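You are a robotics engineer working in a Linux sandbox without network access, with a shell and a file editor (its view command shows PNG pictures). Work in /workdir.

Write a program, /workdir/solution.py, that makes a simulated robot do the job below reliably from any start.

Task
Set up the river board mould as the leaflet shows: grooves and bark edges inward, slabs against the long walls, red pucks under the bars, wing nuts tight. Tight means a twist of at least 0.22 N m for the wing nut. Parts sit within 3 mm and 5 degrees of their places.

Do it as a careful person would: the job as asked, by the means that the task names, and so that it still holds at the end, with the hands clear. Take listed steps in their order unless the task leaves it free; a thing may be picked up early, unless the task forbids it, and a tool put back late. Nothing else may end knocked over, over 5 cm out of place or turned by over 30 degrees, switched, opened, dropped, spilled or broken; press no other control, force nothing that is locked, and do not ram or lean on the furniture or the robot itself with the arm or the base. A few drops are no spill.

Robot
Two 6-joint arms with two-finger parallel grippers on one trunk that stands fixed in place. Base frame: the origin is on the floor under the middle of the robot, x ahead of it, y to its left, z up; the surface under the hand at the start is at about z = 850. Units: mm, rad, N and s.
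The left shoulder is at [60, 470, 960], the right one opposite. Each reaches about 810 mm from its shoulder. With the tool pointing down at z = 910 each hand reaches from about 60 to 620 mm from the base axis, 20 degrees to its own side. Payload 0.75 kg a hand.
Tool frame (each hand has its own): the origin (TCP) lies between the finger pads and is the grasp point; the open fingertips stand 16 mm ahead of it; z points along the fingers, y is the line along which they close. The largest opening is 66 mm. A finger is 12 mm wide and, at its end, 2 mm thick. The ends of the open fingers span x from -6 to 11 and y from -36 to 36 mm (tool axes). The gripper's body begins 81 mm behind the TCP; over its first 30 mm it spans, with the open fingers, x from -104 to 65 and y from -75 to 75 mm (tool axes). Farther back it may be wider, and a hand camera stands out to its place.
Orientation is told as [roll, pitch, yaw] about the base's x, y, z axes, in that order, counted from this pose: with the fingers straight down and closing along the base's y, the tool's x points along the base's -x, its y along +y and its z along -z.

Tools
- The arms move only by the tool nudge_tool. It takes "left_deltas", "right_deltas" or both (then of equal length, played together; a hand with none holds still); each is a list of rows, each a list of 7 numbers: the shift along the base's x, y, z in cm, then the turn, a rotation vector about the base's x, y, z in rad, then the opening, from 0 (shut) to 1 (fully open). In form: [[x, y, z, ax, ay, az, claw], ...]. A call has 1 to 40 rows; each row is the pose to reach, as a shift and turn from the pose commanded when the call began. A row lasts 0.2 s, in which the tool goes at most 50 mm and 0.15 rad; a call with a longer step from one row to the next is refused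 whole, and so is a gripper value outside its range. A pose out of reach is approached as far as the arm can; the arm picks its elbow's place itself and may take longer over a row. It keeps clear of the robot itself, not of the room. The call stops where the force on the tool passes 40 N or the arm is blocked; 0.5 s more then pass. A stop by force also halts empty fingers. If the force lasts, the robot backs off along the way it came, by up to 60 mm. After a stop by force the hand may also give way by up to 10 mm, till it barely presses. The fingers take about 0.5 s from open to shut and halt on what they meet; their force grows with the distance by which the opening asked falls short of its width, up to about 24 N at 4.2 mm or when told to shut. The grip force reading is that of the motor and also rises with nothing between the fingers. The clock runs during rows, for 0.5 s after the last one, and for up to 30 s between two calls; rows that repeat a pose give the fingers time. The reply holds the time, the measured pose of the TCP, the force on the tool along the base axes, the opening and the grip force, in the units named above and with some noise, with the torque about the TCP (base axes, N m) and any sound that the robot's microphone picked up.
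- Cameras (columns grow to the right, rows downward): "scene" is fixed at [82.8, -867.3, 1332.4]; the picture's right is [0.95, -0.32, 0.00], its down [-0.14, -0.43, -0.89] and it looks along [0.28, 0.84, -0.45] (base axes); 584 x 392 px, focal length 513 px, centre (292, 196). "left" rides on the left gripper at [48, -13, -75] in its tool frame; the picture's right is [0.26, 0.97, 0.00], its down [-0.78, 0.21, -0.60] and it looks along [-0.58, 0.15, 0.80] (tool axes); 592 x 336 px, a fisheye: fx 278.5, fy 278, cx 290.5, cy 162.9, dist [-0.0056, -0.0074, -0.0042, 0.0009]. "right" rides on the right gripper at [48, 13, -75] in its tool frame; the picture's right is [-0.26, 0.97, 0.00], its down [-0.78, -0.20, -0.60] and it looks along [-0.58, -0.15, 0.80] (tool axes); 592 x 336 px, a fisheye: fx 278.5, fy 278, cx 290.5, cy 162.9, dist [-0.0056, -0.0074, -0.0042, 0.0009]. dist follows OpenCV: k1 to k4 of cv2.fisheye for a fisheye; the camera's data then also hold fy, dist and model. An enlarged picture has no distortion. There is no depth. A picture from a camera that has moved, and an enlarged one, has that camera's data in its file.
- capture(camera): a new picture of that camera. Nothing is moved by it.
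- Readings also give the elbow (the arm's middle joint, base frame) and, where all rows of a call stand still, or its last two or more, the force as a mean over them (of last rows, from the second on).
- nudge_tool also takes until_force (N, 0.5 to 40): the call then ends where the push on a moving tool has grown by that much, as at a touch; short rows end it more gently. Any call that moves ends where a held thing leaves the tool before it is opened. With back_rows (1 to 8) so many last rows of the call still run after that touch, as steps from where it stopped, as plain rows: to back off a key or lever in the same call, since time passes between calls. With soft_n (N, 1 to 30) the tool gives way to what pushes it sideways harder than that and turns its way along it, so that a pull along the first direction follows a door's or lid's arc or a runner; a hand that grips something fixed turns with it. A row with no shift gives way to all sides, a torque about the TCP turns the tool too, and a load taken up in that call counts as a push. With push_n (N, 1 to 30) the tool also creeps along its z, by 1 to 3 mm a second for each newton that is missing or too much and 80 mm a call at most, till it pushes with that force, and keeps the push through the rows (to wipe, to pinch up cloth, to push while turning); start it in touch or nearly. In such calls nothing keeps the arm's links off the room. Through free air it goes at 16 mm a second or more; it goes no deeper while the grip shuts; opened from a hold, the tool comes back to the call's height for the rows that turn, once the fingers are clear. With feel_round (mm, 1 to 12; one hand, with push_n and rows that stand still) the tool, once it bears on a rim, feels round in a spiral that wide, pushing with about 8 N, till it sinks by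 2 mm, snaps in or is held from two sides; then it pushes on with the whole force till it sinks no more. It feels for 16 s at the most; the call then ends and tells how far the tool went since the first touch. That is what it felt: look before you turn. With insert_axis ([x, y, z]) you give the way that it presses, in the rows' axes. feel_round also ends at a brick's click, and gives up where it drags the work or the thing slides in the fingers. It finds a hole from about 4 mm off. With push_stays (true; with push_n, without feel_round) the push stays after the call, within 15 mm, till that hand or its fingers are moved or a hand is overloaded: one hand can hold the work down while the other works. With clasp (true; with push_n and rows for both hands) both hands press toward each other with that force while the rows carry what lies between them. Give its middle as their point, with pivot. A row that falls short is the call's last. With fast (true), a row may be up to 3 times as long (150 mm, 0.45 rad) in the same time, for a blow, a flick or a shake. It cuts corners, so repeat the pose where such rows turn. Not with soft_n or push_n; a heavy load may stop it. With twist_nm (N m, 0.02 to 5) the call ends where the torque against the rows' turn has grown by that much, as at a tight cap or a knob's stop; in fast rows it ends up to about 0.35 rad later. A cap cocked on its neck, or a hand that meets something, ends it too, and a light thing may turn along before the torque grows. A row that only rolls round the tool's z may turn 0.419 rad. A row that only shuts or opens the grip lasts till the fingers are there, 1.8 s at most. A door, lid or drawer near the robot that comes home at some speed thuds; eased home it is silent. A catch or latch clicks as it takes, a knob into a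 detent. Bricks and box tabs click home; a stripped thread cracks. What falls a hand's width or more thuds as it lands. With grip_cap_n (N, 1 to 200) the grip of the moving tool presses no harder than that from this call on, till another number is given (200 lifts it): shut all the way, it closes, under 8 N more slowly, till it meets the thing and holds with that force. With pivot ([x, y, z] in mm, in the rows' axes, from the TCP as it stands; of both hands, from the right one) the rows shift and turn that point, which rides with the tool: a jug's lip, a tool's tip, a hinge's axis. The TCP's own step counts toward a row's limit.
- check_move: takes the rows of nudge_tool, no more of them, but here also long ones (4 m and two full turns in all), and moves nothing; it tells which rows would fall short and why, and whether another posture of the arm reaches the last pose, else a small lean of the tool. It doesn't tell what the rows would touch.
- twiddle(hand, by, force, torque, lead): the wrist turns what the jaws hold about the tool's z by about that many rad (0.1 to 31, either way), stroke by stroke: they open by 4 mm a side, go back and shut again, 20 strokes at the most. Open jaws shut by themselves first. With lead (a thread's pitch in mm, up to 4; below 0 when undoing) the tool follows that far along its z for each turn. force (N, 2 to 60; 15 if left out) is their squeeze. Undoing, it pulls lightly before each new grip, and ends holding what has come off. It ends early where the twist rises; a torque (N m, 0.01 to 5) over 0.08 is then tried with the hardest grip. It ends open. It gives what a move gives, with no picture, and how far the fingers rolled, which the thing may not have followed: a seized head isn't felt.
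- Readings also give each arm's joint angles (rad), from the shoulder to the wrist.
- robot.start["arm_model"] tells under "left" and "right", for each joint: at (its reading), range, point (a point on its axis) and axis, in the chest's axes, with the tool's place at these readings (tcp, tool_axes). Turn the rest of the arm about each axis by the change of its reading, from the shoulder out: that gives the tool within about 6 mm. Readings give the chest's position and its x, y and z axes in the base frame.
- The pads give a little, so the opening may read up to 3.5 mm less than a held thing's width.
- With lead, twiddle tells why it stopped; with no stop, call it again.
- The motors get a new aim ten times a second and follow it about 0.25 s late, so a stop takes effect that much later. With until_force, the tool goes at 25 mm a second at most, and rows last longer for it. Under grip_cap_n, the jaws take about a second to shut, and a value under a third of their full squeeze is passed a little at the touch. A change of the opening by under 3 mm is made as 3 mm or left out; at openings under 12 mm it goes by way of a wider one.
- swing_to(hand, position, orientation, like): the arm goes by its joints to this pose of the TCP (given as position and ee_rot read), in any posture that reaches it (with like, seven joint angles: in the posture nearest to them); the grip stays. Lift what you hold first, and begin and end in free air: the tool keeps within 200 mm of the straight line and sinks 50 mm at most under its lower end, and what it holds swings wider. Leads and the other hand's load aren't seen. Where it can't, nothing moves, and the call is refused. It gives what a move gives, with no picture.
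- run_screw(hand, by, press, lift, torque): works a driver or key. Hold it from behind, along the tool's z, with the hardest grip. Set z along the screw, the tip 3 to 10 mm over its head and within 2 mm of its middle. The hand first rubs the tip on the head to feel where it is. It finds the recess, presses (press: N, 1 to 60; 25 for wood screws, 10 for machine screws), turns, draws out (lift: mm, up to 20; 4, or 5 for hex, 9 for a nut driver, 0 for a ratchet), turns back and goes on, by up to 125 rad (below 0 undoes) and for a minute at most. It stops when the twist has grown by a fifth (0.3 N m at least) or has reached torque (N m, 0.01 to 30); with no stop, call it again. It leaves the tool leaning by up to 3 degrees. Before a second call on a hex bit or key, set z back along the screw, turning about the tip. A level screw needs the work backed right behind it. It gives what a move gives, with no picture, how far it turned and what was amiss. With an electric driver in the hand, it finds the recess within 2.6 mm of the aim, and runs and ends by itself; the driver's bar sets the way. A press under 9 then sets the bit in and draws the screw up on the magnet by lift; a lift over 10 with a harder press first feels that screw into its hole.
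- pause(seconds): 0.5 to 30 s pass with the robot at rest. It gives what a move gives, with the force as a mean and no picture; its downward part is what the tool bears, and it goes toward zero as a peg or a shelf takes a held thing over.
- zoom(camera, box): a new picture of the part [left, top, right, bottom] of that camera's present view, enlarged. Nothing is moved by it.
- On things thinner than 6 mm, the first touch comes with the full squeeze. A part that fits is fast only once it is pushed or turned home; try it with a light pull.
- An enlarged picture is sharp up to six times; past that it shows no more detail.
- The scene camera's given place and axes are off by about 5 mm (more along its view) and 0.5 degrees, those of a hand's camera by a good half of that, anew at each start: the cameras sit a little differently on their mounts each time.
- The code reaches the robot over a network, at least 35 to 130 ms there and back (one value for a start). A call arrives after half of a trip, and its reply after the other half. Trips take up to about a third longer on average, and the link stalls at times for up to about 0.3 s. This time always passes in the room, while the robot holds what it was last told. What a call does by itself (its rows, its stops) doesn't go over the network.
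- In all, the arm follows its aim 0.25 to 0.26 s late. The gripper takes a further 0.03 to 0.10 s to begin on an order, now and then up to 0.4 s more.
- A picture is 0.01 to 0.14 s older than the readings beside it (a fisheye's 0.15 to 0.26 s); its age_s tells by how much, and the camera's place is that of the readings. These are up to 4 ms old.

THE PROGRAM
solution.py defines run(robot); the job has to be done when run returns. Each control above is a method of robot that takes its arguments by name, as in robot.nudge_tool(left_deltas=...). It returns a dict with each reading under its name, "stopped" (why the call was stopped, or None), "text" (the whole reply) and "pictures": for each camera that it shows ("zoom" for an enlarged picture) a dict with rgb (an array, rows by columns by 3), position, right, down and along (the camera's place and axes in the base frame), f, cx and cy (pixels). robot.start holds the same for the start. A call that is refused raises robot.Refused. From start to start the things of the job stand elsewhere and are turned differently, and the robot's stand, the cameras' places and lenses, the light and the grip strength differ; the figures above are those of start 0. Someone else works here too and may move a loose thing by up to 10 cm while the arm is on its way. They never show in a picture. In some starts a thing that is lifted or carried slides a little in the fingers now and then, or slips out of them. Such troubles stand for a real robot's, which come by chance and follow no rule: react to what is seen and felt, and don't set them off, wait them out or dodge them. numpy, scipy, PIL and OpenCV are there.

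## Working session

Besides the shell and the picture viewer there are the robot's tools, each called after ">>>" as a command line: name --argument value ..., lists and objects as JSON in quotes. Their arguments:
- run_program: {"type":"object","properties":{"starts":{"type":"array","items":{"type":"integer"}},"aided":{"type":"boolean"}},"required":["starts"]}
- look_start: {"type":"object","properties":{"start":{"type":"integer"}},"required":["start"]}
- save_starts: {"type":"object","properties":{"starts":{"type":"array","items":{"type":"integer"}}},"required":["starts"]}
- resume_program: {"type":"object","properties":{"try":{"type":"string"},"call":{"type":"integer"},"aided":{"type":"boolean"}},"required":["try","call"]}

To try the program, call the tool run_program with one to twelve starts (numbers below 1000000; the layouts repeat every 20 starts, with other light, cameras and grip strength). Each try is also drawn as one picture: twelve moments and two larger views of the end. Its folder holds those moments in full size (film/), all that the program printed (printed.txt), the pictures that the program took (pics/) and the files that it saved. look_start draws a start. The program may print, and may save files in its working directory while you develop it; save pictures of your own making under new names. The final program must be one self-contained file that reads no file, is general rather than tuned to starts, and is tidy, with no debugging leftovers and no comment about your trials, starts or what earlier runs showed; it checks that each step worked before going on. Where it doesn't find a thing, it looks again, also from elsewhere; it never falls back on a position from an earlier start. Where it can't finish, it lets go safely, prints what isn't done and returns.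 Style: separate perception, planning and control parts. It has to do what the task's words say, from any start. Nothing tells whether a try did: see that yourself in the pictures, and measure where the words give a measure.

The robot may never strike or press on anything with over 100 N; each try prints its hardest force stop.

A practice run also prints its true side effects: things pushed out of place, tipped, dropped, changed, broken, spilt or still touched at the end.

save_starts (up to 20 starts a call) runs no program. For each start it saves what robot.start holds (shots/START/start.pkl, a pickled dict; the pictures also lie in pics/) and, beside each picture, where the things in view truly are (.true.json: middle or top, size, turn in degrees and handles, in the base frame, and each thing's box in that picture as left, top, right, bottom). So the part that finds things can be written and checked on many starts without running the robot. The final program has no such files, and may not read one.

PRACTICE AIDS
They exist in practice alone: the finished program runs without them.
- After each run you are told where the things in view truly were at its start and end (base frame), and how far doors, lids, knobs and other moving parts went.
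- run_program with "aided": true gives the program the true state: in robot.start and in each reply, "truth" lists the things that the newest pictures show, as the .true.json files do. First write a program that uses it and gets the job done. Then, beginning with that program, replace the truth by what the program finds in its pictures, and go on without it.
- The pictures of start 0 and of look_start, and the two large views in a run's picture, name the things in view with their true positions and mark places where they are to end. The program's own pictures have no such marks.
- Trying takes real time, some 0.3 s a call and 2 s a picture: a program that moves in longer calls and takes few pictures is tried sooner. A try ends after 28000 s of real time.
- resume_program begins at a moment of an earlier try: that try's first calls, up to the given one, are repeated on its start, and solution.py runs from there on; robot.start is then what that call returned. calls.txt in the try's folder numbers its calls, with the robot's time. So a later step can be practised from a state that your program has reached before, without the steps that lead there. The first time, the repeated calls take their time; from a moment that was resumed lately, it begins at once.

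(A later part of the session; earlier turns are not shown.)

```bash
cd /workdir; ls; ls src tmp runs; wc -l src/*.py *.py
```

```text
__pycache__
ba.py
dev.py
mont.py
pics
runs
shots
solution.py
src
start0
tmp
viz.py
runs:
002_start0
003_start17
004_start17
005_start0
006_start0
007_start0
007_start1
008_start0
008_start1
009_start0

src:
__pycache__
a_geometry.py
b_shapes.py
c_parts.py
d_vision.py
e_arm.py

tmp:
b.png
cal0.pkl
cal1.pkl
cal2.pkl
f1.py
f2.py
f3.py
m1.py
o1
p1.py
p2.py
s0.png
s1.png
world0.pkl
   94 src/a_geometry.py
  127 src/b_shapes.py
   69 src/c_parts.py
  274 src/d_vision.py
   37 src/e_arm.py
   45 ba.py
   45 dev.py
   12 mont.py
   28 solution.py
   16 viz.py
  747 total
```

```bash
cd /workdir; cat src/a_geometry.py src/b_shapes.py src/c_parts.py
```

```text
import itertools

import cv2
import numpy as np
from scipy.spatial import ConvexHull
from scipy.spatial.transform import Rotation

# ======================================================================================
# Geometry: poses are 4 x 4 matrices, lengths are mm, angles are rad
# ======================================================================================

EX, EY, EZ = np.eye(3)
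TOOL_DOWN = np.diag([-1.0, 1.0, -1.0])
DEG = np.pi / 180


def norm(v):
    return float(np.linalg.norm(v))


def unit(v):
    v = np.asarray(v, float)
    return v / np.maximum(np.linalg.norm(v, axis=-1, keepdims=True), 1e-12)


def wrap(angle, period=2 * np.pi):
    return (angle + period / 2) % period - period / 2


def rot(vector):
    return cv2.Rodrigues(np.asarray(vector, float))[0]


def rot_z(angle):
    return rot([0.0, 0.0, angle])


def rotvec(R):
    return Rotation.from_matrix(R).as_rotvec()


def rot_between(a, b):
    """The smallest rotation that takes direction a to direction b."""
    axis = np.cross(a, b)
    return rot(unit(axis) * np.arctan2(norm(axis), np.dot(a, b)))


def angle_between(a, b):
    return float(np.arctan2(norm(np.cross(a, b)), np.dot(a, b)))


def pose(position=(0, 0, 0), R=None):
    T = np.eye(4)
    T[:3, 3] = position
    if R is not None:
        T[:3, :3] = R
    return T


def inv(T):
    return pose(-T[:3, :3].T @ T[:3, 3], T[:3, :3].T)


def apply(T, points):
    return np.asarray(points, float) @ T[:3, :3].T + T[:3, 3]


def shifted(T, shift):
    return pose(T[:3, 3] + shift, T[:3, :3])


def turned(T, R, pivot):
    return pose(R @ (T[:3, 3] - pivot) + pivot, R @ T[:3, :3])


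def stepped(T, step):
    """T moved by a step: a shift of its origin and a turn about it, in base axes."""
    return pose(T[:3, 3] + step[:3], rot(step[3:]) @ T[:3, :3])


def step_between(A, B):
    return np.r_[B[:3, 3] - A[:3, 3], rotvec(B[:3, :3] @ A[:3, :3].T)]


def blend(A, B, share):
    return stepped(A, step_between(A, B) * share)


def heading(direction):
    return float(np.arctan2(direction[1], direction[0]))


def level(angle):
    return np.array([np.cos(angle), np.sin(angle), 0.0])
from a_geometry import *
# ======================================================================================
# Shapes: the edges that a camera can see, and convex solids that hide what lies behind
# ======================================================================================


class Solid:
    """A convex solid, held as planes (normals . x <= offsets) and as corners."""

    def __init__(self, corners):
        hull = ConvexHull(corners)
        planes = hull.equations
        _, first = np.unique(np.round(planes, 2) + 0.0, axis=0, return_index=True)
        self.normals, self.offsets = planes[first, :3], -planes[first, 3]
        self.corners = np.asarray(corners, float)[hull.vertices]
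        self.centre = self.corners.mean(0)
        self.radius = np.linalg.norm(self.corners - self.centre, axis=1).max()

    def hides(self, eye, points, margin):
        """Which points lie behind the solid, grown by margin, as seen from eye."""
        rays = points - eye
        length = np.linalg.norm(rays, axis=1)
        along = np.clip(rays @ (self.centre - eye) / length ** 2, 0, 1)
        miss = np.linalg.norm(eye + along[:, None] * rays - self.centre, axis=1)
        near = np.flatnonzero(miss < self.radius + abs(margin))
        hidden = np.zeros(len(points), bool)
        if len(near):
            rate = rays[near] @ self.normals.T
            room = self.offsets + margin - self.normals @ eye
            at = room / np.where(np.abs(rate) < 1e-9, 1e-9, rate)
            enter = np.where(rate < 0, at, 0).max(1)
            leave = np.where(rate >= 0, at, np.inf).min(1)
            hidden[near] = (enter < leave) & (enter < 1)
        return hidden

    def distance(self, points):
        """A lower bound of each point's distance from the solid, negative inside."""
        return (points @ self.normals.T - self.offsets).max(-1)


def box_corners(x, y, z):
    return np.array(list(itertools.product(x, y, z)), float)


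def circle(radius, count, centre=(0, 0)):
    angles = (np.arange(count) + 0.5) * 2 * np.pi / count
    return np.c_[np.cos(angles), np.sin(angles)] * radius + centre


def extruded(outline, z0, z1):
    return np.vstack([np.c_[outline, np.full(len(outline), z)] for z in (z0, z1)])


class Shape:
    """Edges are sampled: each sample has a point, a tangent, the normals of its two faces
    and the look of the material that it bounds."""

    def __init__(self, spacing):
        self.spacing = spacing
        self.samples = np.zeros((0, 13))
        self.shafts = []
        self.solids = []

    def _add(self, points, tangents, face, other, look):
        columns = [np.broadcast_to(c, points.shape) for c in (points, tangents, face, other)]
        self.samples = np.vstack([self.samples, np.c_[np.hstack(columns), np.full(len(points), look)]])

    def line(self, a, b, face, other, look, count=None):
        a, b = np.asarray(a, float), np.asarray(b, float)
        count = count or max(2, round(norm(b - a) / self.spacing))
        share = (np.arange(count) + 0.5) / count
        self._add(a + share[:, None] * (b - a), unit(b - a), face, other, look)

    def rim(self, centre, radius, up, look, hole=False, count=28):
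        """A round edge on a flat face whose normal is up (1 or -1) times z."""
        radial = np.c_[circle(1, count), np.zeros(count)]
        self._add(centre + radius * radial, np.cross(EZ, radial), up * EZ, -radial if hole else radial, look)

    def shaft(self, centre, radius, z0, z1, look):
        self.shafts.append((np.asarray(centre, float), radius, z0, z1, look))

    def cylinder(self, centre, radius, z0, z1):
        self.solids.append(Solid(extruded(circle(radius, 14, centre), z0, z1)))

    def prism(self, outline, z0, z1, look, frame=np.eye(4), skip=(), faces=(1, -1), uprights=True):
        """The edges of an anticlockwise outline, drawn out from z0 to z1."""
        R, outline = frame[:3, :3], np.asarray(outline, float)
        sides = np.roll(outline, -1, 0) - outline
        outward = unit(np.c_[sides[:, 1], -sides[:, 0], np.zeros(len(sides))])
        for i, a in enumerate(outline):
            if i in skip:
                continue
            for up in faces:
                ends = apply(frame, [[*p, z1 if up > 0 else z0] for p in (a, a + sides[i])])
                self.line(*ends, R @ EZ * up, R @ outward[i], look)
            if uprights and np.cross(outward[i - 1], outward[i])[2] > 0.5:
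                self.line(*apply(frame, [[*a, z0], [*a, z1]]), R @ outward[i - 1], R @ outward[i], look)

    def seen_from(self, eye):
        """Points, tangents, outward directions, looks and outline flags of the edges facing eye."""
        points, tangents, face, other = (self.samples[:, i:i + 3] for i in (0, 3, 6, 9))
        sight = unit(eye - points)
        a, b = (face * sight).sum(1), (other * sight).sum(1)
        swap = (a <= 0.05)[:, None]
        inner, outer = np.where(swap, other, face), np.where(swap, face, other)
        outward = outer - inner * (outer * inner).sum(1, keepdims=True)
        facing = np.maximum(a, b) > 0.1
        parts = [np.c_[points, tangents, outward, self.samples[:, 12], np.minimum(a, b) <= 0.05][facing]]
        for centre, radius, z0, z1, look in self.shafts:
            towards = eye[:2] - centre
            if norm(towards) < 2 * radius:
                continue
            count = max(3, round((z1 - z0) / min(self.spacing, 2.0)))
            heights = z0 + (np.arange(count) + 0.5) / count * (z1 - z0)
            for side in (-1, 1):
                radial = level(heading(towards) + side * np.arccos(radius / norm(towards)))
                parts.append(np.c_[np.tile(centre + radius * radial[:2], (count, 1)), heights,
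                                   np.tile([*EZ, *radial, look, 1], (count, 1))])
        return np.vstack(parts)

    @property
    def corners(self):
        return np.vstack([solid.corners for solid in self.solids])


def rectangle(length, width):
    return np.array([[-1, -1], [1, -1], [1, 1], [-1, 1]]) * [length / 2, width / 2]
from b_shapes import *
# ======================================================================================
# The kit. In the mould's frame the origin is the middle of the plate's top, x runs along
# the long walls and y points away from the robot. A part's origin is the middle of its foot.
# ======================================================================================

ANY, DARK, WHITE, METAL, RED, HOLE = range(6)

PLATE = (344.0, 208.0, 12.0)
STUD_X, STUD_Y, STUD_TOP, STUD_RADIUS = 80.0, 87.5, 76.0, 4.0
STUDS = [np.array([x, y, STUD_TOP]) for y in (-STUD_Y, STUD_Y) for x in (-STUD_X, STUD_X)]
LONG_WALL = (340.0, 25.0, 40.0)
GROOVE = (139.5, 160.5, 7.0)
END_WALL = (162.0, 20.0, 40.0)
BAR = (210.0, 28.0, 16.0)
PUCK_RADIUS, PUCK_HEIGHT = 15.0, 15.0
WASHER_RADIUS, WASHER_HEIGHT = 12.0, 2.0


def plate_shape(size=PLATE, top=STUD_TOP, sx=STUD_X, sy=STUD_Y, radius=STUD_RADIUS, face=3.0, inset=0.3):
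    shape = Shape(5.0)
    length, width, height = size
    shape.prism(rectangle(length, width), -height, -inset, DARK, uprights=False)
    shape.solids.append(Solid(extruded(rectangle(length, width), -height, -inset)))
    for x, y in itertools.product((-sx, sx), (-sy, sy)):
        shape.shaft((x, y), radius, 10, top - 20, ANY)
        shape.shaft((x, y), radius, top - 18, top - 1.5, METAL)
        shape.rim((x, y, top), face, 1, ANY, count=20)
        shape.cylinder((x, y), radius, 0, top - 1)
    return shape


def long_wall_shape(size=LONG_WALL, groove=GROOVE, hole=4.5, sx=STUD_X):
    """The grooves are on the +y side."""
    shape = Shape(4.0)
    (x, y), height, (a, b, depth) = (size[0] / 2, size[1] / 2), size[2], groove
    shape.prism([(-x, -y), (x, -y), (x, y), (b, y), (b, y - depth), (a, y - depth), (a, y),
                 (-a, y), (-a, y - depth), (-b, y - depth), (-b, y), (-x, y)], 0, height, WHITE)
    for side in (-1, 1):
        shape.rim((side * sx, 0, height), hole, 1, HOLE, hole=True, count=20)
    for xs, ys in (((-x, x), (-y, y - depth)), ((-a, a), (0, y)), ((b, x), (0, y)), ((-x, -b), (0, y))):
        shape.solids.append(Solid(box_corners(xs, ys, (0, height))))
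    return shape


def block_shape(size, look):
    shape = Shape(3.0)
    shape.prism(rectangle(*size[:2]), 0, size[2], look)
    shape.solids.append(Solid(extruded(rectangle(*size[:2]), 0, size[2])))
    return shape


def bar_shape(size=BAR, hole=5.0, sy=STUD_Y):
    shape = block_shape(size, METAL)
    for side in (-1, 1):
        shape.rim((side * sy, 0, size[2]), hole, 1, HOLE, hole=True, count=20)
    return shape


def disc_shape(radius, height, look, bore=None):
    shape = Shape(2.0)
    shape.rim((0, 0, height), radius, 1, look, count=40)
    shape.rim((0, 0, 0), radius, -1, look, count=40)
    if bore:
        shape.rim((0, 0, height), bore, 1, HOLE, hole=True, count=20)
    else:
        shape.shaft((0, 0), radius, 0, height, look)
    shape.cylinder((0, 0), radius, 0, height)
    return shape
```

```bash
cd /workdir; cat src/d_vision.py src/e_arm.py
```

```text
from c_parts import *
# ======================================================================================
# Perception 1: fitting shapes to the edges in pictures
# ======================================================================================


GAMMA = 2.0


class Frame:
    """Something with a pose that a fit may change: a camera or a body."""

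    def __init__(self, T):
        self.T = np.array(T, float)


class Body(Frame):
    def __init__(self, name, shape, T, margin=-0.3):
        super().__init__(T)
        self.name, self.shape, self.margin = name, shape, margin

    @property
    def at(self):
        return self.T[:3, 3]


class View:
    """An undistorted picture. Its screens are the robot's own bodies that may stand in the way."""

    def __init__(self, picture, camera, screens=()):
        self.camera, self.screens = camera, list(screens)
        self.image = cv2.GaussianBlur(picture['rgb'].astype(np.float32), (0, 0), 0.7)
        self.focal, self.centre = picture['f'], np.array([picture['cx'], picture['cy']]) - 0.5
        self.size = np.array(self.image.shape[1::-1])

    @property
    def eye(self):
        return self.camera.T[:3, 3]

    def project(self, points):
        """Pixels and depths of points in the base frame."""
        local = (points - self.eye) @ self.camera.T[:3, :3]
        return local[..., :2] / np.maximum(local[..., 2:], 1e-3) * self.focal + self.centre, local[..., 2]

    def rays(self, pixels):
        flat = (np.asarray(pixels, float) - self.centre) / self.focal
        return np.concatenate([flat, np.ones_like(flat[..., :1])], -1) @ self.camera.T[:3, :3].T

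    def on_level(self, pixels, z):
        rays = self.rays(pixels)
        return self.eye + rays * (z - self.eye[2]) / np.minimum(rays[..., 2:], -1e-3)

    def shows(self, points, border=3):
        pixels, depth = self.project(points)
        return (depth > 15) & ((pixels > border) & (pixels < self.size - 1 - border)).all(-1)

    def hidden(self, points, bodies=()):
        hidden = np.zeros(len(points), bool)
        for body in [*bodies, *self.screens]:
            back = inv(body.T)
            eye, local = apply(back, self.eye), apply(back, points)
            for solid in body.shape.solids:
                hidden |= solid.hides(eye, local, body.margin)
        return hidden

    def colours(self, pixels):
        pixels = np.asarray(pixels, np.float32)
        return cv2.remap(self.image, pixels[..., 0], pixels[..., 1], cv2.INTER_LINEAR,
                         borderMode=cv2.BORDER_REPLICATE)


def warmth(rgb):
    """About 0 for grey and white things and 0.2 or more for the wooden board."""
    return (rgb[..., 0] - rgb[..., 2]) / (rgb[..., 0] + rgb[..., 2] + 20)


def redness(rgb):
    return (rgb[..., 0] - rgb[..., 1]) / (rgb[..., 0] + rgb[..., 1] + 20)


def plausibility(looks, outline, inside, outside):
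    """How well the colours on the two sides of each candidate edge suit the material."""
    def ramp(value, low, high):
        return np.clip((value - low) / (high - low), 0.15, 1)

    contrast = np.log((inside.mean(-1) + 8) / (outside.mean(-1) + 8))
    grey = ramp(-warmth(inside), -0.22, -0.12)
    rules = {DARK: np.where(outline, ramp(-contrast, -0.1, 0.3), 0.15) * grey,
             WHITE: grey * ramp(inside.mean(-1), 35, 70),
             METAL: np.maximum(grey, 0.5),
             RED: ramp(redness(inside), 0.15, 0.3) * np.where(outline, ramp(-redness(outside), -0.4, -0.2), 0.4),
             HOLE: grey * ramp(contrast, -0.3, 0.1)}
    result = np.ones(inside.shape[:-1])
    for look, value in rules.items():
        result = np.where(looks == look, value, result)
    return result


class Edges:
    """The visible edge samples of some bodies in one view, and the picture's edges near them."""

    CANDIDATES = 5

    def __init__(self, view, bodies, others=(), gap=5.0):
        self.view, self.bodies = view, list(bodies)
        rows = [self._facing(view, body, index, gap) for index, body in enumerate(self.bodies)]
        rows = np.vstack(rows)
        world = self._world(rows[:, 0].astype(int), rows[:, 1:4])
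        rows = rows[~view.hidden(world, {*self.bodies, *others})] if len(rows) else rows
        self.owner, self.local = rows[:, 0].astype(int), rows[:, 1:4]
        self.pixels, self.normals = rows[:, 4:6], rows[:, 6:8]
        self.looks, self.outline = rows[:, 8], rows[:, 9] > 0.5

    @staticmethod
    def _facing(view, body, index, gap):
        seen = body.shape.seen_from(apply(inv(body.T), view.eye))
        seen = seen[view.shows(apply(body.T, seen[:, :3]))]
        pixels, ahead, out = (view.project(apply(body.T, seen[:, :3] + 0.1 * step))[0]
                              for step in (0, seen[:, 3:6], seen[:, 6:9]))
        normals = unit((ahead - pixels)[:, ::-1] * [1, -1])
        normals *= np.where((normals * (out - pixels)).sum(1) < 0, -1, 1)[:, None]
        cells = np.c_[np.round(pixels / gap), np.round(normals * 1.3)]
        keep = np.sort(np.unique(cells, axis=0, return_index=True)[1])
        return np.c_[np.full(len(seen), index), seen[:, :3], pixels, normals, seen[:, 9:]][keep]

    def _world(self, owner, local):
        poses = np.array([body.T for body in self.bodies])[owner]
        return np.einsum('nij,nj->ni', poses[:, :3, :3], local) + poses[:, :3, 3]

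    def __len__(self):
        return len(self.owner)

    @property
    def points(self):
        return self._world(self.owner, self.local)

    def search(self, reach):
        """Find the candidate edges within reach pixels along each sample's normal."""
        offsets = np.arange(-int(reach) - 3, int(reach) + 4)
        along = self.normals[:, ::-1] * [1, -1]
        lines = self.pixels[:, None] + offsets[:, None] * self.normals[:, None]
        strips = np.array([self.view.colours(lines + side * along[:, None]) for side in (-2, 0, 2)])
        colours = strips.mean(0)
        light = colours ** GAMMA
        across = np.linalg.norm(light[:, 2:] - light[:, :-2], axis=-1)
        low, mid, high = across[:, 1:-3], across[:, 2:-2], across[:, 3:-1]
        step = np.linalg.norm(np.sqrt(colours[:, 4:-2] + 10) - np.sqrt(colours[:, 2:-4] + 10), axis=-1) ** 2
        slant = np.linalg.norm(np.sqrt(strips[2] + 10) - np.sqrt(strips[0] + 10), axis=-1)[:, 3:-3] ** 2
        strength = step / (step + 0.25) * step / (step + slant + 1e-6) * ((mid >= low) & (mid > high))
        strength *= plausibility(self.looks[:, None], self.outline[:, None], colours[:, :-6], colours[:, 6:])
        place = offsets[3:-3] + 0.5 * (low - high) / np.minimum(low - 2 * mid + high, -1e-6)
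        best = np.argsort(-strength, 1)[:, :self.CANDIDATES]
        self.strength = np.take_along_axis(strength, best, 1)
        self.found = np.where(self.strength > 0, np.take_along_axis(place, best, 1), 0)

    def linearised(self, frames):
        """Each sample's present offset along its normal, and its rates against the frames' steps."""
        view, points = self.view, self.points
        pixels, depth = view.project(points)
        flat = (pixels - view.centre) / view.focal
        push = np.c_[self.normals, -(self.normals * flat).sum(1)] @ view.camera.T[:3, :3].T
        push *= (view.focal / depth)[:, None]
        rates = np.zeros((len(self), 6 * len(frames)))
        for i, frame in enumerate(frames):
            if frame is view.camera:
                sign = -np.ones(len(self))
            elif frame in self.bodies:
                sign = self.owner == self.bodies.index(frame)
            else:
                continue
            rates[:, 6 * i:6 * i + 6] = np.c_[push, np.cross(points - frame.T[:3, 3], push)] * sign[:, None]
        return ((pixels - self.pixels) * self.normals).sum(1), rates

    def matched(self, offsets, width):
        """The best candidate's distance from each sample, and its weight."""
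        misses = self.found - offsets[:, None]
        weights = self.strength / (1 + (misses / width) ** 2) ** 2
        best = weights.argmax(1)[:, None]
        return np.take_along_axis(misses, best, 1)[:, 0], np.take_along_axis(weights, best, 1)[:, 0]


def spread(shift, turn):
    """A covariance of steps, from the standard deviations of shift (mm) and turn (degrees)."""
    return np.diag(np.r_[np.broadcast_to(shift, 3), np.broadcast_to(turn, 3) * DEG] ** 2)


def moved_spread(covariance, origin, new_origin):
    """The covariance of the same steps when they are told about another origin."""
    lever = np.eye(6)
    lever[:3, 3:] = np.cross(np.eye(3), np.asarray(new_origin) - origin).T
    return lever @ covariance @ lever.T


class Fit:
    """Moves the free frames, each within its covariance, until the bodies' edges lie on the
    edges in the views. The other bodies only hide things."""

    def __init__(self, views, bodies, free, others=(), gap=5.0):
        self.views, self.bodies, self.others, self.gap = views, list(bodies), list(others), gap
        self.frames = list(free)
        self.priors = [frame.T.copy() for frame in self.frames]
        self.covariance = np.zeros((6 * len(free),) * 2)
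        for i, frame in enumerate(self.frames):
            self.covariance[6 * i:6 * i + 6, 6 * i:6 * i + 6] = free[frame]
        self.stiffness = np.linalg.inv(self.covariance)
        self.edges = []

    def _sample(self, reach=None):
        self.edges = [e for e in (Edges(v, self.bodies, self.others, self.gap) for v in self.views) if len(e)]
        for edges in self.edges:
            rates = edges.linearised(self.frames)[1]
            expected = np.sqrt(np.einsum('ij,jk,ik->i', rates, self.covariance, rates))
            edges.search(reach or np.clip(2.5 * np.percentile(expected, 80), 6, 70))

    def _strayed(self):
        return np.concatenate([step_between(T, frame.T) for T, frame in zip(self.priors, self.frames)])

    def _move(self, steps):
        for frame, step in zip(self.frames, steps.reshape(-1, 6)):
            frame.T = stepped(frame.T, step)

    def hunt(self, tries=700):
        """A wide search by annealed random steps, for starts that are many pixels off."""
        self._sample()
        if not self.edges:
            return self
        rates = np.vstack([e.linearised(self.frames)[1] for e in self.edges])
        found, strength = (np.vstack([getattr(e, name) for e in self.edges]) for name in ('found', 'strength'))
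        random = np.random.default_rng(0)
        some = random.permutation(len(rates))[:400]
        rates, found, strength = rates[some], found[some], strength[some]
        grid, strayed = np.arange(-80, 81), self._strayed()
        steps = random.multivariate_normal(-strayed, self.covariance, 2 * tries)
        steps[0] = 0
        scatter = np.median(np.std(steps @ rates.T, 0))
        for width in np.geomspace(max(scatter / 3, 1.6), 1.5, 7):
            table = (strength[..., None] / (1 + ((grid - found[..., None]) / width) ** 2)).max(1)
            table -= table[:, 60:101].mean(1, keepdims=True) * 0.5
            at = np.clip(np.rint(steps @ rates.T).astype(int) + 80, 0, 160)
            cost = np.einsum('ij,jk,ik->i', steps + strayed, self.stiffness, steps + strayed)
            scores = table[np.arange(len(rates)), at].mean(1) - 0.002 * cost
            elite = steps[np.argsort(-scores)[:tries // 16]]
            jitter = np.linalg.inv(self.stiffness * 2 + rates.T @ rates / len(rates) * (3 / width ** 2))
            steps = np.vstack([elite, np.repeat(elite, 15, 0)
                               + random.multivariate_normal(np.zeros(len(jitter)), jitter, 15 * len(elite))])
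        self._move(elite[0])
        return self

    def settle(self, widths=(3.0, 1.5, 1.0)):
        """Robust least squares on the nearest edges."""
        self.information = self.stiffness
        for width in widths:
            self._sample(max(4, 2.5 * width))
            for _ in range(5):
                self.information, pull = self.stiffness.copy(), -self.stiffness @ self._strayed()
                for edges in self.edges:
                    offsets, rates = edges.linearised(self.frames)
                    misses, weights = edges.matched(offsets, width)
                    weights = weights / (2 * width) ** 2
                    self.information += rates.T @ (rates * weights[:, None])
                    pull += rates.T @ (weights * misses)
                self._move(np.linalg.solve(self.information, pull))
        return self

    def uncertainty(self, frame):
        i = 6 * self.frames.index(frame)
        return np.linalg.inv(self.information)[i:i + 6, i:i + 6]

    def support(self, body=None):
        """The share of the visible samples that found their edge, and their number."""
        hits = [e.matched(e.linearised([])[0], 1.5)[1][[body in (None, e.bodies[i]) for i in e.owner]]
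                for e in self.edges]
        hits = np.concatenate(hits) if hits else np.zeros(0)
        return (float(np.minimum(hits / 0.5, 1).mean()) if len(hits) else 0.0), len(hits)
from d_vision import *
# ======================================================================================
# Arm kinematics
# ======================================================================================

JOINTS = [0, 1, 3, 4, 5, 6]


def pose_from_readings(readings, hand):
    return pose(readings[hand + '_position'],
                Rotation.from_euler('xyz', readings[hand + '_ee_rot']).as_matrix() @ TOOL_DOWN)


class Chain:
    """The six moving joints of an arm, as screws in the base frame."""

    def __init__(self, start, hand):
        model = start['arm_model'][hand]
        chest = pose(start['chest position'], np.array(start['chest axes']).T)
        self.home = np.array(model['at'])[JOINTS]
        self.limits = np.array(model['range'])[JOINTS]
        self.points = apply(chest, np.array(model['point'])[JOINTS])
        self.axes = unit(np.array(model['axis'])[JOINTS] @ chest[:3, :3].T)
        self.tool = chest @ pose(model['tcp'], Rotation.from_matrix(np.array(model['tool_axes']).T).as_matrix())

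    def forward(self, angles):
        """The tool's pose, and each joint's point and axis."""
        T, points, axes = np.eye(4), [], []
        for point, axis, turn in zip(self.points, self.axes, angles - self.home):
            points.append(apply(T, point))
            axes.append(T[:3, :3] @ axis)
            T = T @ turned(np.eye(4), rot(axis * turn), point)
        return T @ self.tool, np.array(points), np.array(axes)

    def jacobian(self, angles):
        T, points, axes = self.forward(angles)
        return np.c_[np.cross(axes, T[:3, 3] - points), axes].T
```

```bash
cd /workdir; cat dev.py viz.py mont.py ba.py; cat solution.py
```

```text
import numpy as np, time, pickle, os
from scipy.spatial.transform import Rotation as Rot
R0=np.diag([-1.,1,-1])
def rot(v): return Rot.from_rotvec(v).as_matrix()
def rvec(R): return Rot.from_matrix(R).as_rotvec()
def from_rpy(e): return Rot.from_euler('xyz',e).as_matrix()@R0
def to_rpy(R): return Rot.from_matrix(R@R0).as_euler('xyz')
def Rz(a): return rot([0,0,a])
class Dev:
    def __init__(s,robot):
        s.r=robot; s.last=robot.start; s.log=[]; s.n=0
        s.cmd={h:s.pose(h) for h in ('left','right')}
        s.claw={h:min(1,robot.start[h+'_width']/66) for h in ('left','right')}
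    def pose(s,h): return np.array(s.last[h+'_position']),from_rpy(s.last[h+'_ee_rot'])
    def call(s,name,**k):
        t=time.time(); r=getattr(s.r,name)(**k); s.n+=1
        if 'left_position' in r: s.last=r
        s.log.append((name,k,{a:b for a,b in r.items()},{h:s.cmd[h] for h in s.cmd},time.time()-t))
        return r
    def move(s,h,p,R=None,claw=None,step=35,rstep=0.12,hold=0,**k):
        p0,Ra=s.cmd[h]; R=Ra if R is None else R; p=np.array(p,float)
        w=rvec(R@Ra.T); n=max(1,int(np.ceil(max(np.linalg.norm(p-p0)/step,np.linalg.norm(w)/rstep))))
        if claw is not None: s.claw[h]=claw
        rows=[[*((p-p0)*(i/n)/10),*(w*i/n),s.claw[h]] for i in range(1,n+1)]
        rows+= [rows[-1]]*hold
        s.cmd[h]=(p,R)
        return s.call('nudge_tool',**{h+'_deltas':[[float(x) for x in r] for r in rows]},**k)
    def save(s,name='log.pkl'):
        pickle.dump((s.r.start,s.log),open(name,'wb'))
CAM={'left':(np.array([48.,-13,-75]),np.array([[0.2567,0.9665,0.0],[-0.7794,0.2070,-0.5990],[-0.5790,0.1538,0.8007]]).T),
     'right':(np.array([48.,13,-75]),np.array([[-0.2567,0.9665,0.0],[-0.7794,-0.2070,-0.5990],[-0.5790,-0.1538,0.8007]]).T)}
def fish(v):
    th=np.arctan2(np.hypot(v[0],v[1]),v[2]); r=np.hypot(v[0],v[1])+1e-9
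    return np.array([290.5+278.5*th*v[0]/r,162.9+278*th*v[1]/r])
def zoom_at(d,h,P,half=50,tool=False):
    p,R=d.pose(h); c,Rc=CAM[h]
    q=np.array(P,float) if tool else R.T@(np.array(P)-p)
    u=fish(Rc.T@(q-c))
    box=[max(0,u[0]-half),max(0,u[1]-half),min(592,u[0]+half),min(336,u[1]+half)]
    return d.call('zoom',camera=h,box=[float(b) for b in box])
def look_pose(h,P,dist,yaw,pitch):
    R=Rz(yaw)@rot([0,-pitch,0])@R0
    c,Rc=CAM[h]
    ray=R@Rc@np.array([0,-0.35,1.]); ray/=np.linalg.norm(ray)
    return np.array(P)-ray*dist-R@c,R
import sys; sys.path.insert(0,'/workdir/src')
from d_vision import *
from mont import mont
def draw(view,bodies,others=(),label=None,scale=1):
    im=np.clip(view.image[:,:,::-1],0,255).astype(np.uint8).copy()
    im=cv2.resize(im,None,fx=scale,fy=scale,interpolation=cv2.INTER_CUBIC)
    e=Edges(view,bodies,others)
    if len(e):
        e.search(4); m,w=e.matched(np.zeros(len(e)),1.5)
        for u,ww in zip(e.pixels,w):
            cv2.circle(im,tuple(np.rint(((u+0.5)*scale-0.5)*16).astype(int).tolist()),14,(0,255,0) if ww>0.3 else (255,0,255),-1,cv2.LINE_AA,4)
    if label: cv2.putText(im,str(label),(5,20),0,0.6,(0,255,255),2)
    return im
def cam_pose(p):
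    R=np.c_[p['right'],p['down'],p['along']]; U,_,V=np.linalg.svd(R)
    return pose(p['position'],U@V)
import sys, cv2, numpy as np
def mont(files, out, cols=2, scale=1.0):
    ims=[cv2.imread(f) if isinstance(f,str) else f for f in files]
    ims=[cv2.resize(i,None,fx=scale,fy=scale,interpolation=cv2.INTER_CUBIC if scale>1 else cv2.INTER_AREA) for i in ims]
    h=max(i.shape[0] for i in ims); w=max(i.shape[1] for i in ims)
    rows=(len(ims)+cols-1)//cols
    M=np.zeros((rows*h,cols*w,3),np.uint8)
    for k,i in enumerate(ims):
        r,c=divmod(k,cols); M[r*h:r*h+i.shape[0],c*w:c*w+i.shape[1]]=i
    cv2.imwrite(out,M)
if __name__=='__main__':
    mont(sys.argv[4:],sys.argv[1],int(sys.argv[2]),float(sys.argv[3]))
import sys; sys.path.insert(0,'/workdir')
from viz import *
from scipy.spatial import cKDTree
def shape_ba(views,bodies,makers,params,free,widths=(4,3,2,1.5,1,1,0.8),psig=5.0,others=()):
    """makers: body->function(params)->Shape"""
    names=list(params); frames=list(free); n=6*len(frames); prior=[f.T.copy() for f in frames]; p0=dict(params)
    K=np.zeros((n+len(names),)*2)
    for i,f in enumerate(frames): K[6*i:6*i+6,6*i:6*i+6]=np.linalg.inv(free[f])
    K[n:,n:]=np.eye(len(names))/psig**2
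    for width in widths:
        for b,m in makers.items(): b.shape=m(params)
        pert={b:[m({**params,k:params[k]+0.01}) for k in names] for b,m in makers.items()}
        E=[]
        for v in views:
            e=Edges(v,bodies,others,4.0)
            if not len(e): continue
            e.search(max(4,2.5*width)); off,J=e.linearised(frames); Js=np.zeros((len(e),len(names)))
            for bi,b in enumerate(bodies):
                m=e.owner==bi
                if b not in makers or not m.any(): continue
                eye=apply(inv(b.T),v.eye)
                for k,s in enumerate(pert[b]):
                    q=s.seen_from(eye)[:,:3]; d,j=cKDTree(q).query(e.local[m])
                    du=((v.project(apply(b.T,q[j]))[0]-e.pixels[m])*e.normals[m]).sum(1)/0.01
                    Js[m,k]=np.where(d<0.05,du,0)
            E.append((e,np.c_[J,Js]))
        x=np.zeros(len(K)); s0=np.r_[np.concatenate([step_between(T,f.T) for T,f in zip(prior,frames)]),[params[k]-p0[k] for k in names]]
        for it in range(6):
            H=K.copy(); g=-K@(s0+x); tot=0;cnt=0
            for e,J in E:
                m,w=e.matched(J@x,width); tot+=w.sum();cnt+=len(w); w=w/(2*width)**2
                c=np.flatnonzero(np.abs(J).sum(0)>0); Jc=J[:,c]
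                H[np.ix_(c,c)]+=Jc.T@(Jc*w[:,None]); g[c]+=Jc.T@(w*m)
            x+=np.linalg.solve(H,g)
        for i,f in enumerate(frames): f.T=stepped(f.T,x[6*i:6*i+6])
        for k,dx in zip(names,x[n:]): params[k]+=dx
        print(width,round(tot/cnt,3),' '.join(f'{k}={v:.2f}' for k,v in params.items()))
    for b,m in makers.items(): b.shape=m(params)
    print('sd',' '.join(f'{k}={v:.2f}' for k,v in zip(names,np.sqrt(np.diag(np.linalg.inv(H)))[n:])))
def rough_fingers(T,w):
    s=Shape(1)
    for sg in (-1,1):
        s.solids.append(Solid(np.array([[x,sg*(y+w/2),z] for x,y,z in [(-6,0,17),(11,0,17),(-6,3,17),(11,3,17),(-42,0,-45),(22,0,-45),(-42,26,-45),(22,26,-45),(-42,0,-85),(22,0,-85),(-42,26,-85),(22,26,-85)]])))
    s.solids.append(Solid(box_corners((-45,20),(-75,75),(-120,-80))))
    return Body('f',s,T,2)
import sys,os,time
sys.path.insert(0,'/workdir'); sys.path.insert(0,'/workdir/src')
from dev import Dev
from e_arm import *
import pickle
def run(robot):
    d=Dev(robot); h='right'; ch=Chain(robot.start,h); out=[]
    d.move('left',[330,420,1080])
    def ik(T,q):
        for _ in range(20): q=q+np.linalg.solve(ch.jacobian(q),step_between(ch.forward(q)[0],T))
        return q
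    def rd(): return np.array(d.last[h+'_joint angles'])[JOINTS]
    def rows(tag,qs):
        T0=pose(*d.cmd[h]); Ts=[ch.forward(q)[0] for q in qs]
        r=d.call('nudge_tool',**{h+'_deltas':[[*map(float,step_between(T0,T)*[.1,.1,.1,1,1,1]),1.0] for T in Ts]})
        d.cmd[h]=(Ts[-1][:3,3],Ts[-1][:3,:3]); out.append((tag,np.array(qs),rd(),ik(pose_from_readings(r,h),rd()),r['clock'],np.r_[r[h+'_force'],r[h+'_moment']]))
    rng=np.random.default_rng(1)
    for P,R in (([420,-90,1010.],rot_z(0.3)@rot([0,-0.2,0])@TOOL_DOWN),([300,-300,960.],TOOL_DOWN)):
        d.move(h,P,R); q0=ik(pose(P,R),rd())
        for a in list(np.arange(0,0.031,0.003))+list(np.arange(0.027,-0.031,-0.003))+list(np.arange(-0.027,0.001,0.003)): rows('tri',[q0+a])
        for k in range(3):
            rows('step',[q0+0.04*(-1)**k]); rows('step',[q0])
            for t in range(3): rows('hold',[q0]*(1+4*t))
        for rep,n,A in ((1,10,0.018),(2,8,0.018),(1,20,0.018)):
            for k in range(4):
                rows("off",[q0+0.03*rng.choice([-1,1],6),q0])
                rows(f'deg{rep}_{n}',[q0+A*(1-i/n)*(-1)**i for i in range(n+1) for _ in range(rep)])
        pickle.dump(out,open('sysid.pkl','wb'))
```

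View /workdir/start0/pics/000_scene.png

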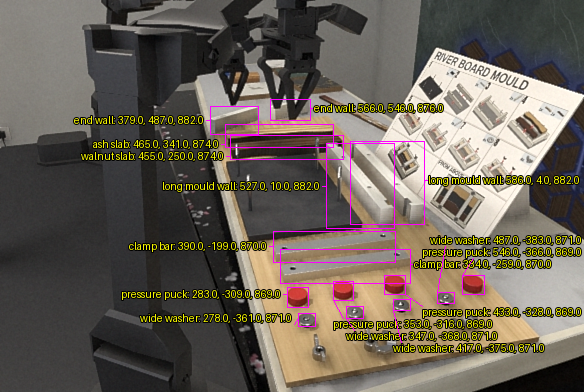

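```bash
cd /workdir; ls runs/*/pics | head -150; cat tmp/p2.py; cat tmp/f3.py
```

```text
runs/002_start0/pics:
000_left.json
000_left.png
000_right.json
000_right.png
000_scene.json
000_scene.png
001_zoom.json
001_zoom.png
002_zoom.json
002_zoom.png
003_zoom.json
003_zoom.png
004_zoom.json
004_zoom.png
005_zoom.json
005_zoom.png
006_zoom.json
006_zoom.png
007_zoom.json
007_zoom.png
008_zoom.json
008_zoom.png
009_zoom.json
009_zoom.png
010_zoom.json
010_zoom.png
011_zoom.json
011_zoom.png
012_zoom.json
012_zoom.png

runs/003_start17/pics:
000_left.json
000_left.png
000_right.json
000_right.png
000_scene.json
000_scene.png

runs/004_start17/pics:
000_left.json
000_left.png
000_right.json
000_right.png
000_scene.json
000_scene.png
003_scene.json
003_scene.png
004_zoom.json
004_zoom.png
005_zoom.json
005_zoom.png
006_zoom.json
006_zoom.png
007_zoom.json
007_zoom.png
008_zoom.json
008_zoom.png
009_zoom.json
009_zoom.png
010_zoom.json
010_zoom.png
011_zoom.json
011_zoom.png
012_zoom.json
012_zoom.png
013_zoom.json
013_zoom.png
014_zoom.json
014_zoom.png
015_zoom.json
015_zoom.png
016_zoom.json
016_zoom.png
017_zoom.json
017_zoom.png
018_zoom.json
018_zoom.png

runs/005_start0/pics:
000_left.json
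000_left.png
000_right.json
000_right.png
000_scene.json
000_scene.png
004_zoom.json
004_zoom.png
006_zoom.json
006_zoom.png
009_zoom.json
009_zoom.png
011_zoom.json
011_zoom.png
013_zoom.json
013_zoom.png
016_zoom.json
016_zoom.png
018_zoom.json
018_zoom.png
022_zoom.json
022_zoom.png
024_zoom.json
024_zoom.png
026_zoom.json
026_zoom.png
027_zoom.json
027_zoom.png
030_zoom.json
030_zoom.png
033_zoom.json
033_zoom.png
034_zoom.json
034_zoom.png
037_zoom.json
037_zoom.png
038_zoom.json
038_zoom.png
040_zoom.json
040_zoom.png
041_zoom.json
041_zoom.png

runs/006_start0/pics:
000_left.json
000_left.png
000_right.json
000_right.png
000_scene.json
000_scene.png
003_zoom.json
003_zoom.png
004_zoom.json
004_zoom.png
007_zoom.json
007_zoom.png
008_zoom.json
008_zoom.png
011_zoom.json
011_zoom.png
012_zoom.json
012_zoom.png
014_zoom.json
014_zoom.png
015_zoom.json
015_zoom.png
017_zoom.json
017_zoom.png
018_zoom.json
import sys; sys.path.insert(0,'/workdir/src')
from e_arm import *
import pickle
np.set_printoptions(precision=1,suppress=True,linewidth=190)
st=pickle.load(open('shots/0/start.pkl','rb')); ch=Chain(st,'right')
o=pickle.load(open('runs/009_start0/sysid.pkl','rb')); n=len(o)//2
part=o[:n]; q0=part[0][1][0]
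for x in part[:41]:
    tau=ch.jacobian(x[3]).T@(x[5]*[.001,.001,.001,1,1,1])
    print('%5.0f'%((x[1][-1]-q0)[0]*1000),' '.join('%4.0f'%v for v in (x[2]-q0)*1000),'|',' '.join('%5.1f'%v for v in (x[3]-x[2])*1000),'|',' '.join('%6.2f'%v for v in tau))
import sys; sys.path.insert(0,'/workdir')
from viz import *
from e_arm import *
import pickle
np.set_printoptions(precision=2,suppress=True,linewidth=160)
st,log=pickle.load(open('runs/006_start0/log.pkl','rb'))
cal=pickle.load(open('tmp/cal2.pkl','rb'))
allq={h:[np.array(l[2][h+'_joint angles'])[JOINTS] for l in log if h+'_joint angles' in l[2]] for h in ('left','right')}
for hand in ('right','left'):
    ch=Chain(st,hand); rows=[]
    for h,r,p,C in cal:
        if h!=hand: continue
        q=np.array(r[h+'_joint angles'])[JOINTS]; T=pose_from_readings(r,h)
        F,pts,ax=ch.forward(q)
        e=step_between(T,C@inv(cam_pose(p))@T); J=ch.jacobian(q)
        i=[k for k,x in enumerate(allq[h]) if np.allclose(x,q)][0]; dq=q-allq[h][i-1]
        # gravity torques
        masses=[(0.8,(pts[1]+pts[2])/2,1),(0.8,(pts[2]+pts[4])/2,2),(0.9,(pts[4]+F[:3,3])/2,5)]
        tau=np.array([sum(m*9.81*np.cross(c-pts[j],[0,0,-1])@ax[j]/1000 for m,c,k in masses if k>=j) for j in range(6)])
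        rows.append((q,T,e,J,np.sign(dq),tau,step_between(F,T)))
    print(hand,'fk err',np.abs(np.array([r[6] for r in rows])).max(0)*[1,1,1,57,57,57])
    Wt=np.array([1,1,1,200,200,200])
    def test(name,feat):
        A=np.vstack([feat(r)*Wt[:,None] for r in rows]); b=np.concatenate([r[2]*Wt for r in rows])
        w=np.ones(len(b))
        for _ in range(8):
            x=np.linalg.solve((A*w[:,None]).T@A+np.eye(A.shape[1])*0.02,A.T@(w*b)); res=b-A@x; w=1/(1+(res/0.7)**2)
        res=(res.reshape(-1,6)/Wt)*[1,1,1,57.3,57.3,57.3]
        print(name,'rms',np.sqrt((res**2).mean(0)),'med',np.median(abs(res),0)); print('   ',x); return res
    def mount(r):
        R=r[1][:3,:3]; M=np.zeros((6,6)); M[:3,:3]=R; M[3:,3:]=R*DEG; return M
    test('off',lambda r:np.c_[r[3]*DEG,mount(r)])
    test('off+grav',lambda r:np.c_[r[3]*DEG,mount(r),(r[3]*r[5]*DEG)[:,1:5]])
    test('off+grav+dir',lambda r:np.c_[r[3]*DEG,mount(r),(r[3]*r[5]*DEG)[:,1:5],r[3]*r[4]*DEG])
    res=test('off+grav+sign+dir+base',lambda r:np.c_[r[3]*DEG,mount(r),(r[3]*r[5]*DEG)[:,1:5],(r[3]*np.tanh(r[5]/0.05)*DEG)[:,3:5],r[3]*r[4]*DEG,np.eye(6)[:,:3]])
    res=test('off+grav+scale+base',lambda r:np.c_[r[3]*DEG,mount(r),(r[3]*r[5]*DEG)[:,1:5],r[3]*r[0]*DEG,np.eye(6)[:,:3]])
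```

```bash
cd /workdir; rm -f tmp/a.png; python3 mont.py tmp/a.png 4 0.6 runs/002_start0/pics/0*_zoom.png; rm -f tmp/b.png; python3 mont.py tmp/b.png 5 0.5 runs/005_start0/pics/0*_zoom.png
```

```text
(no output)
```

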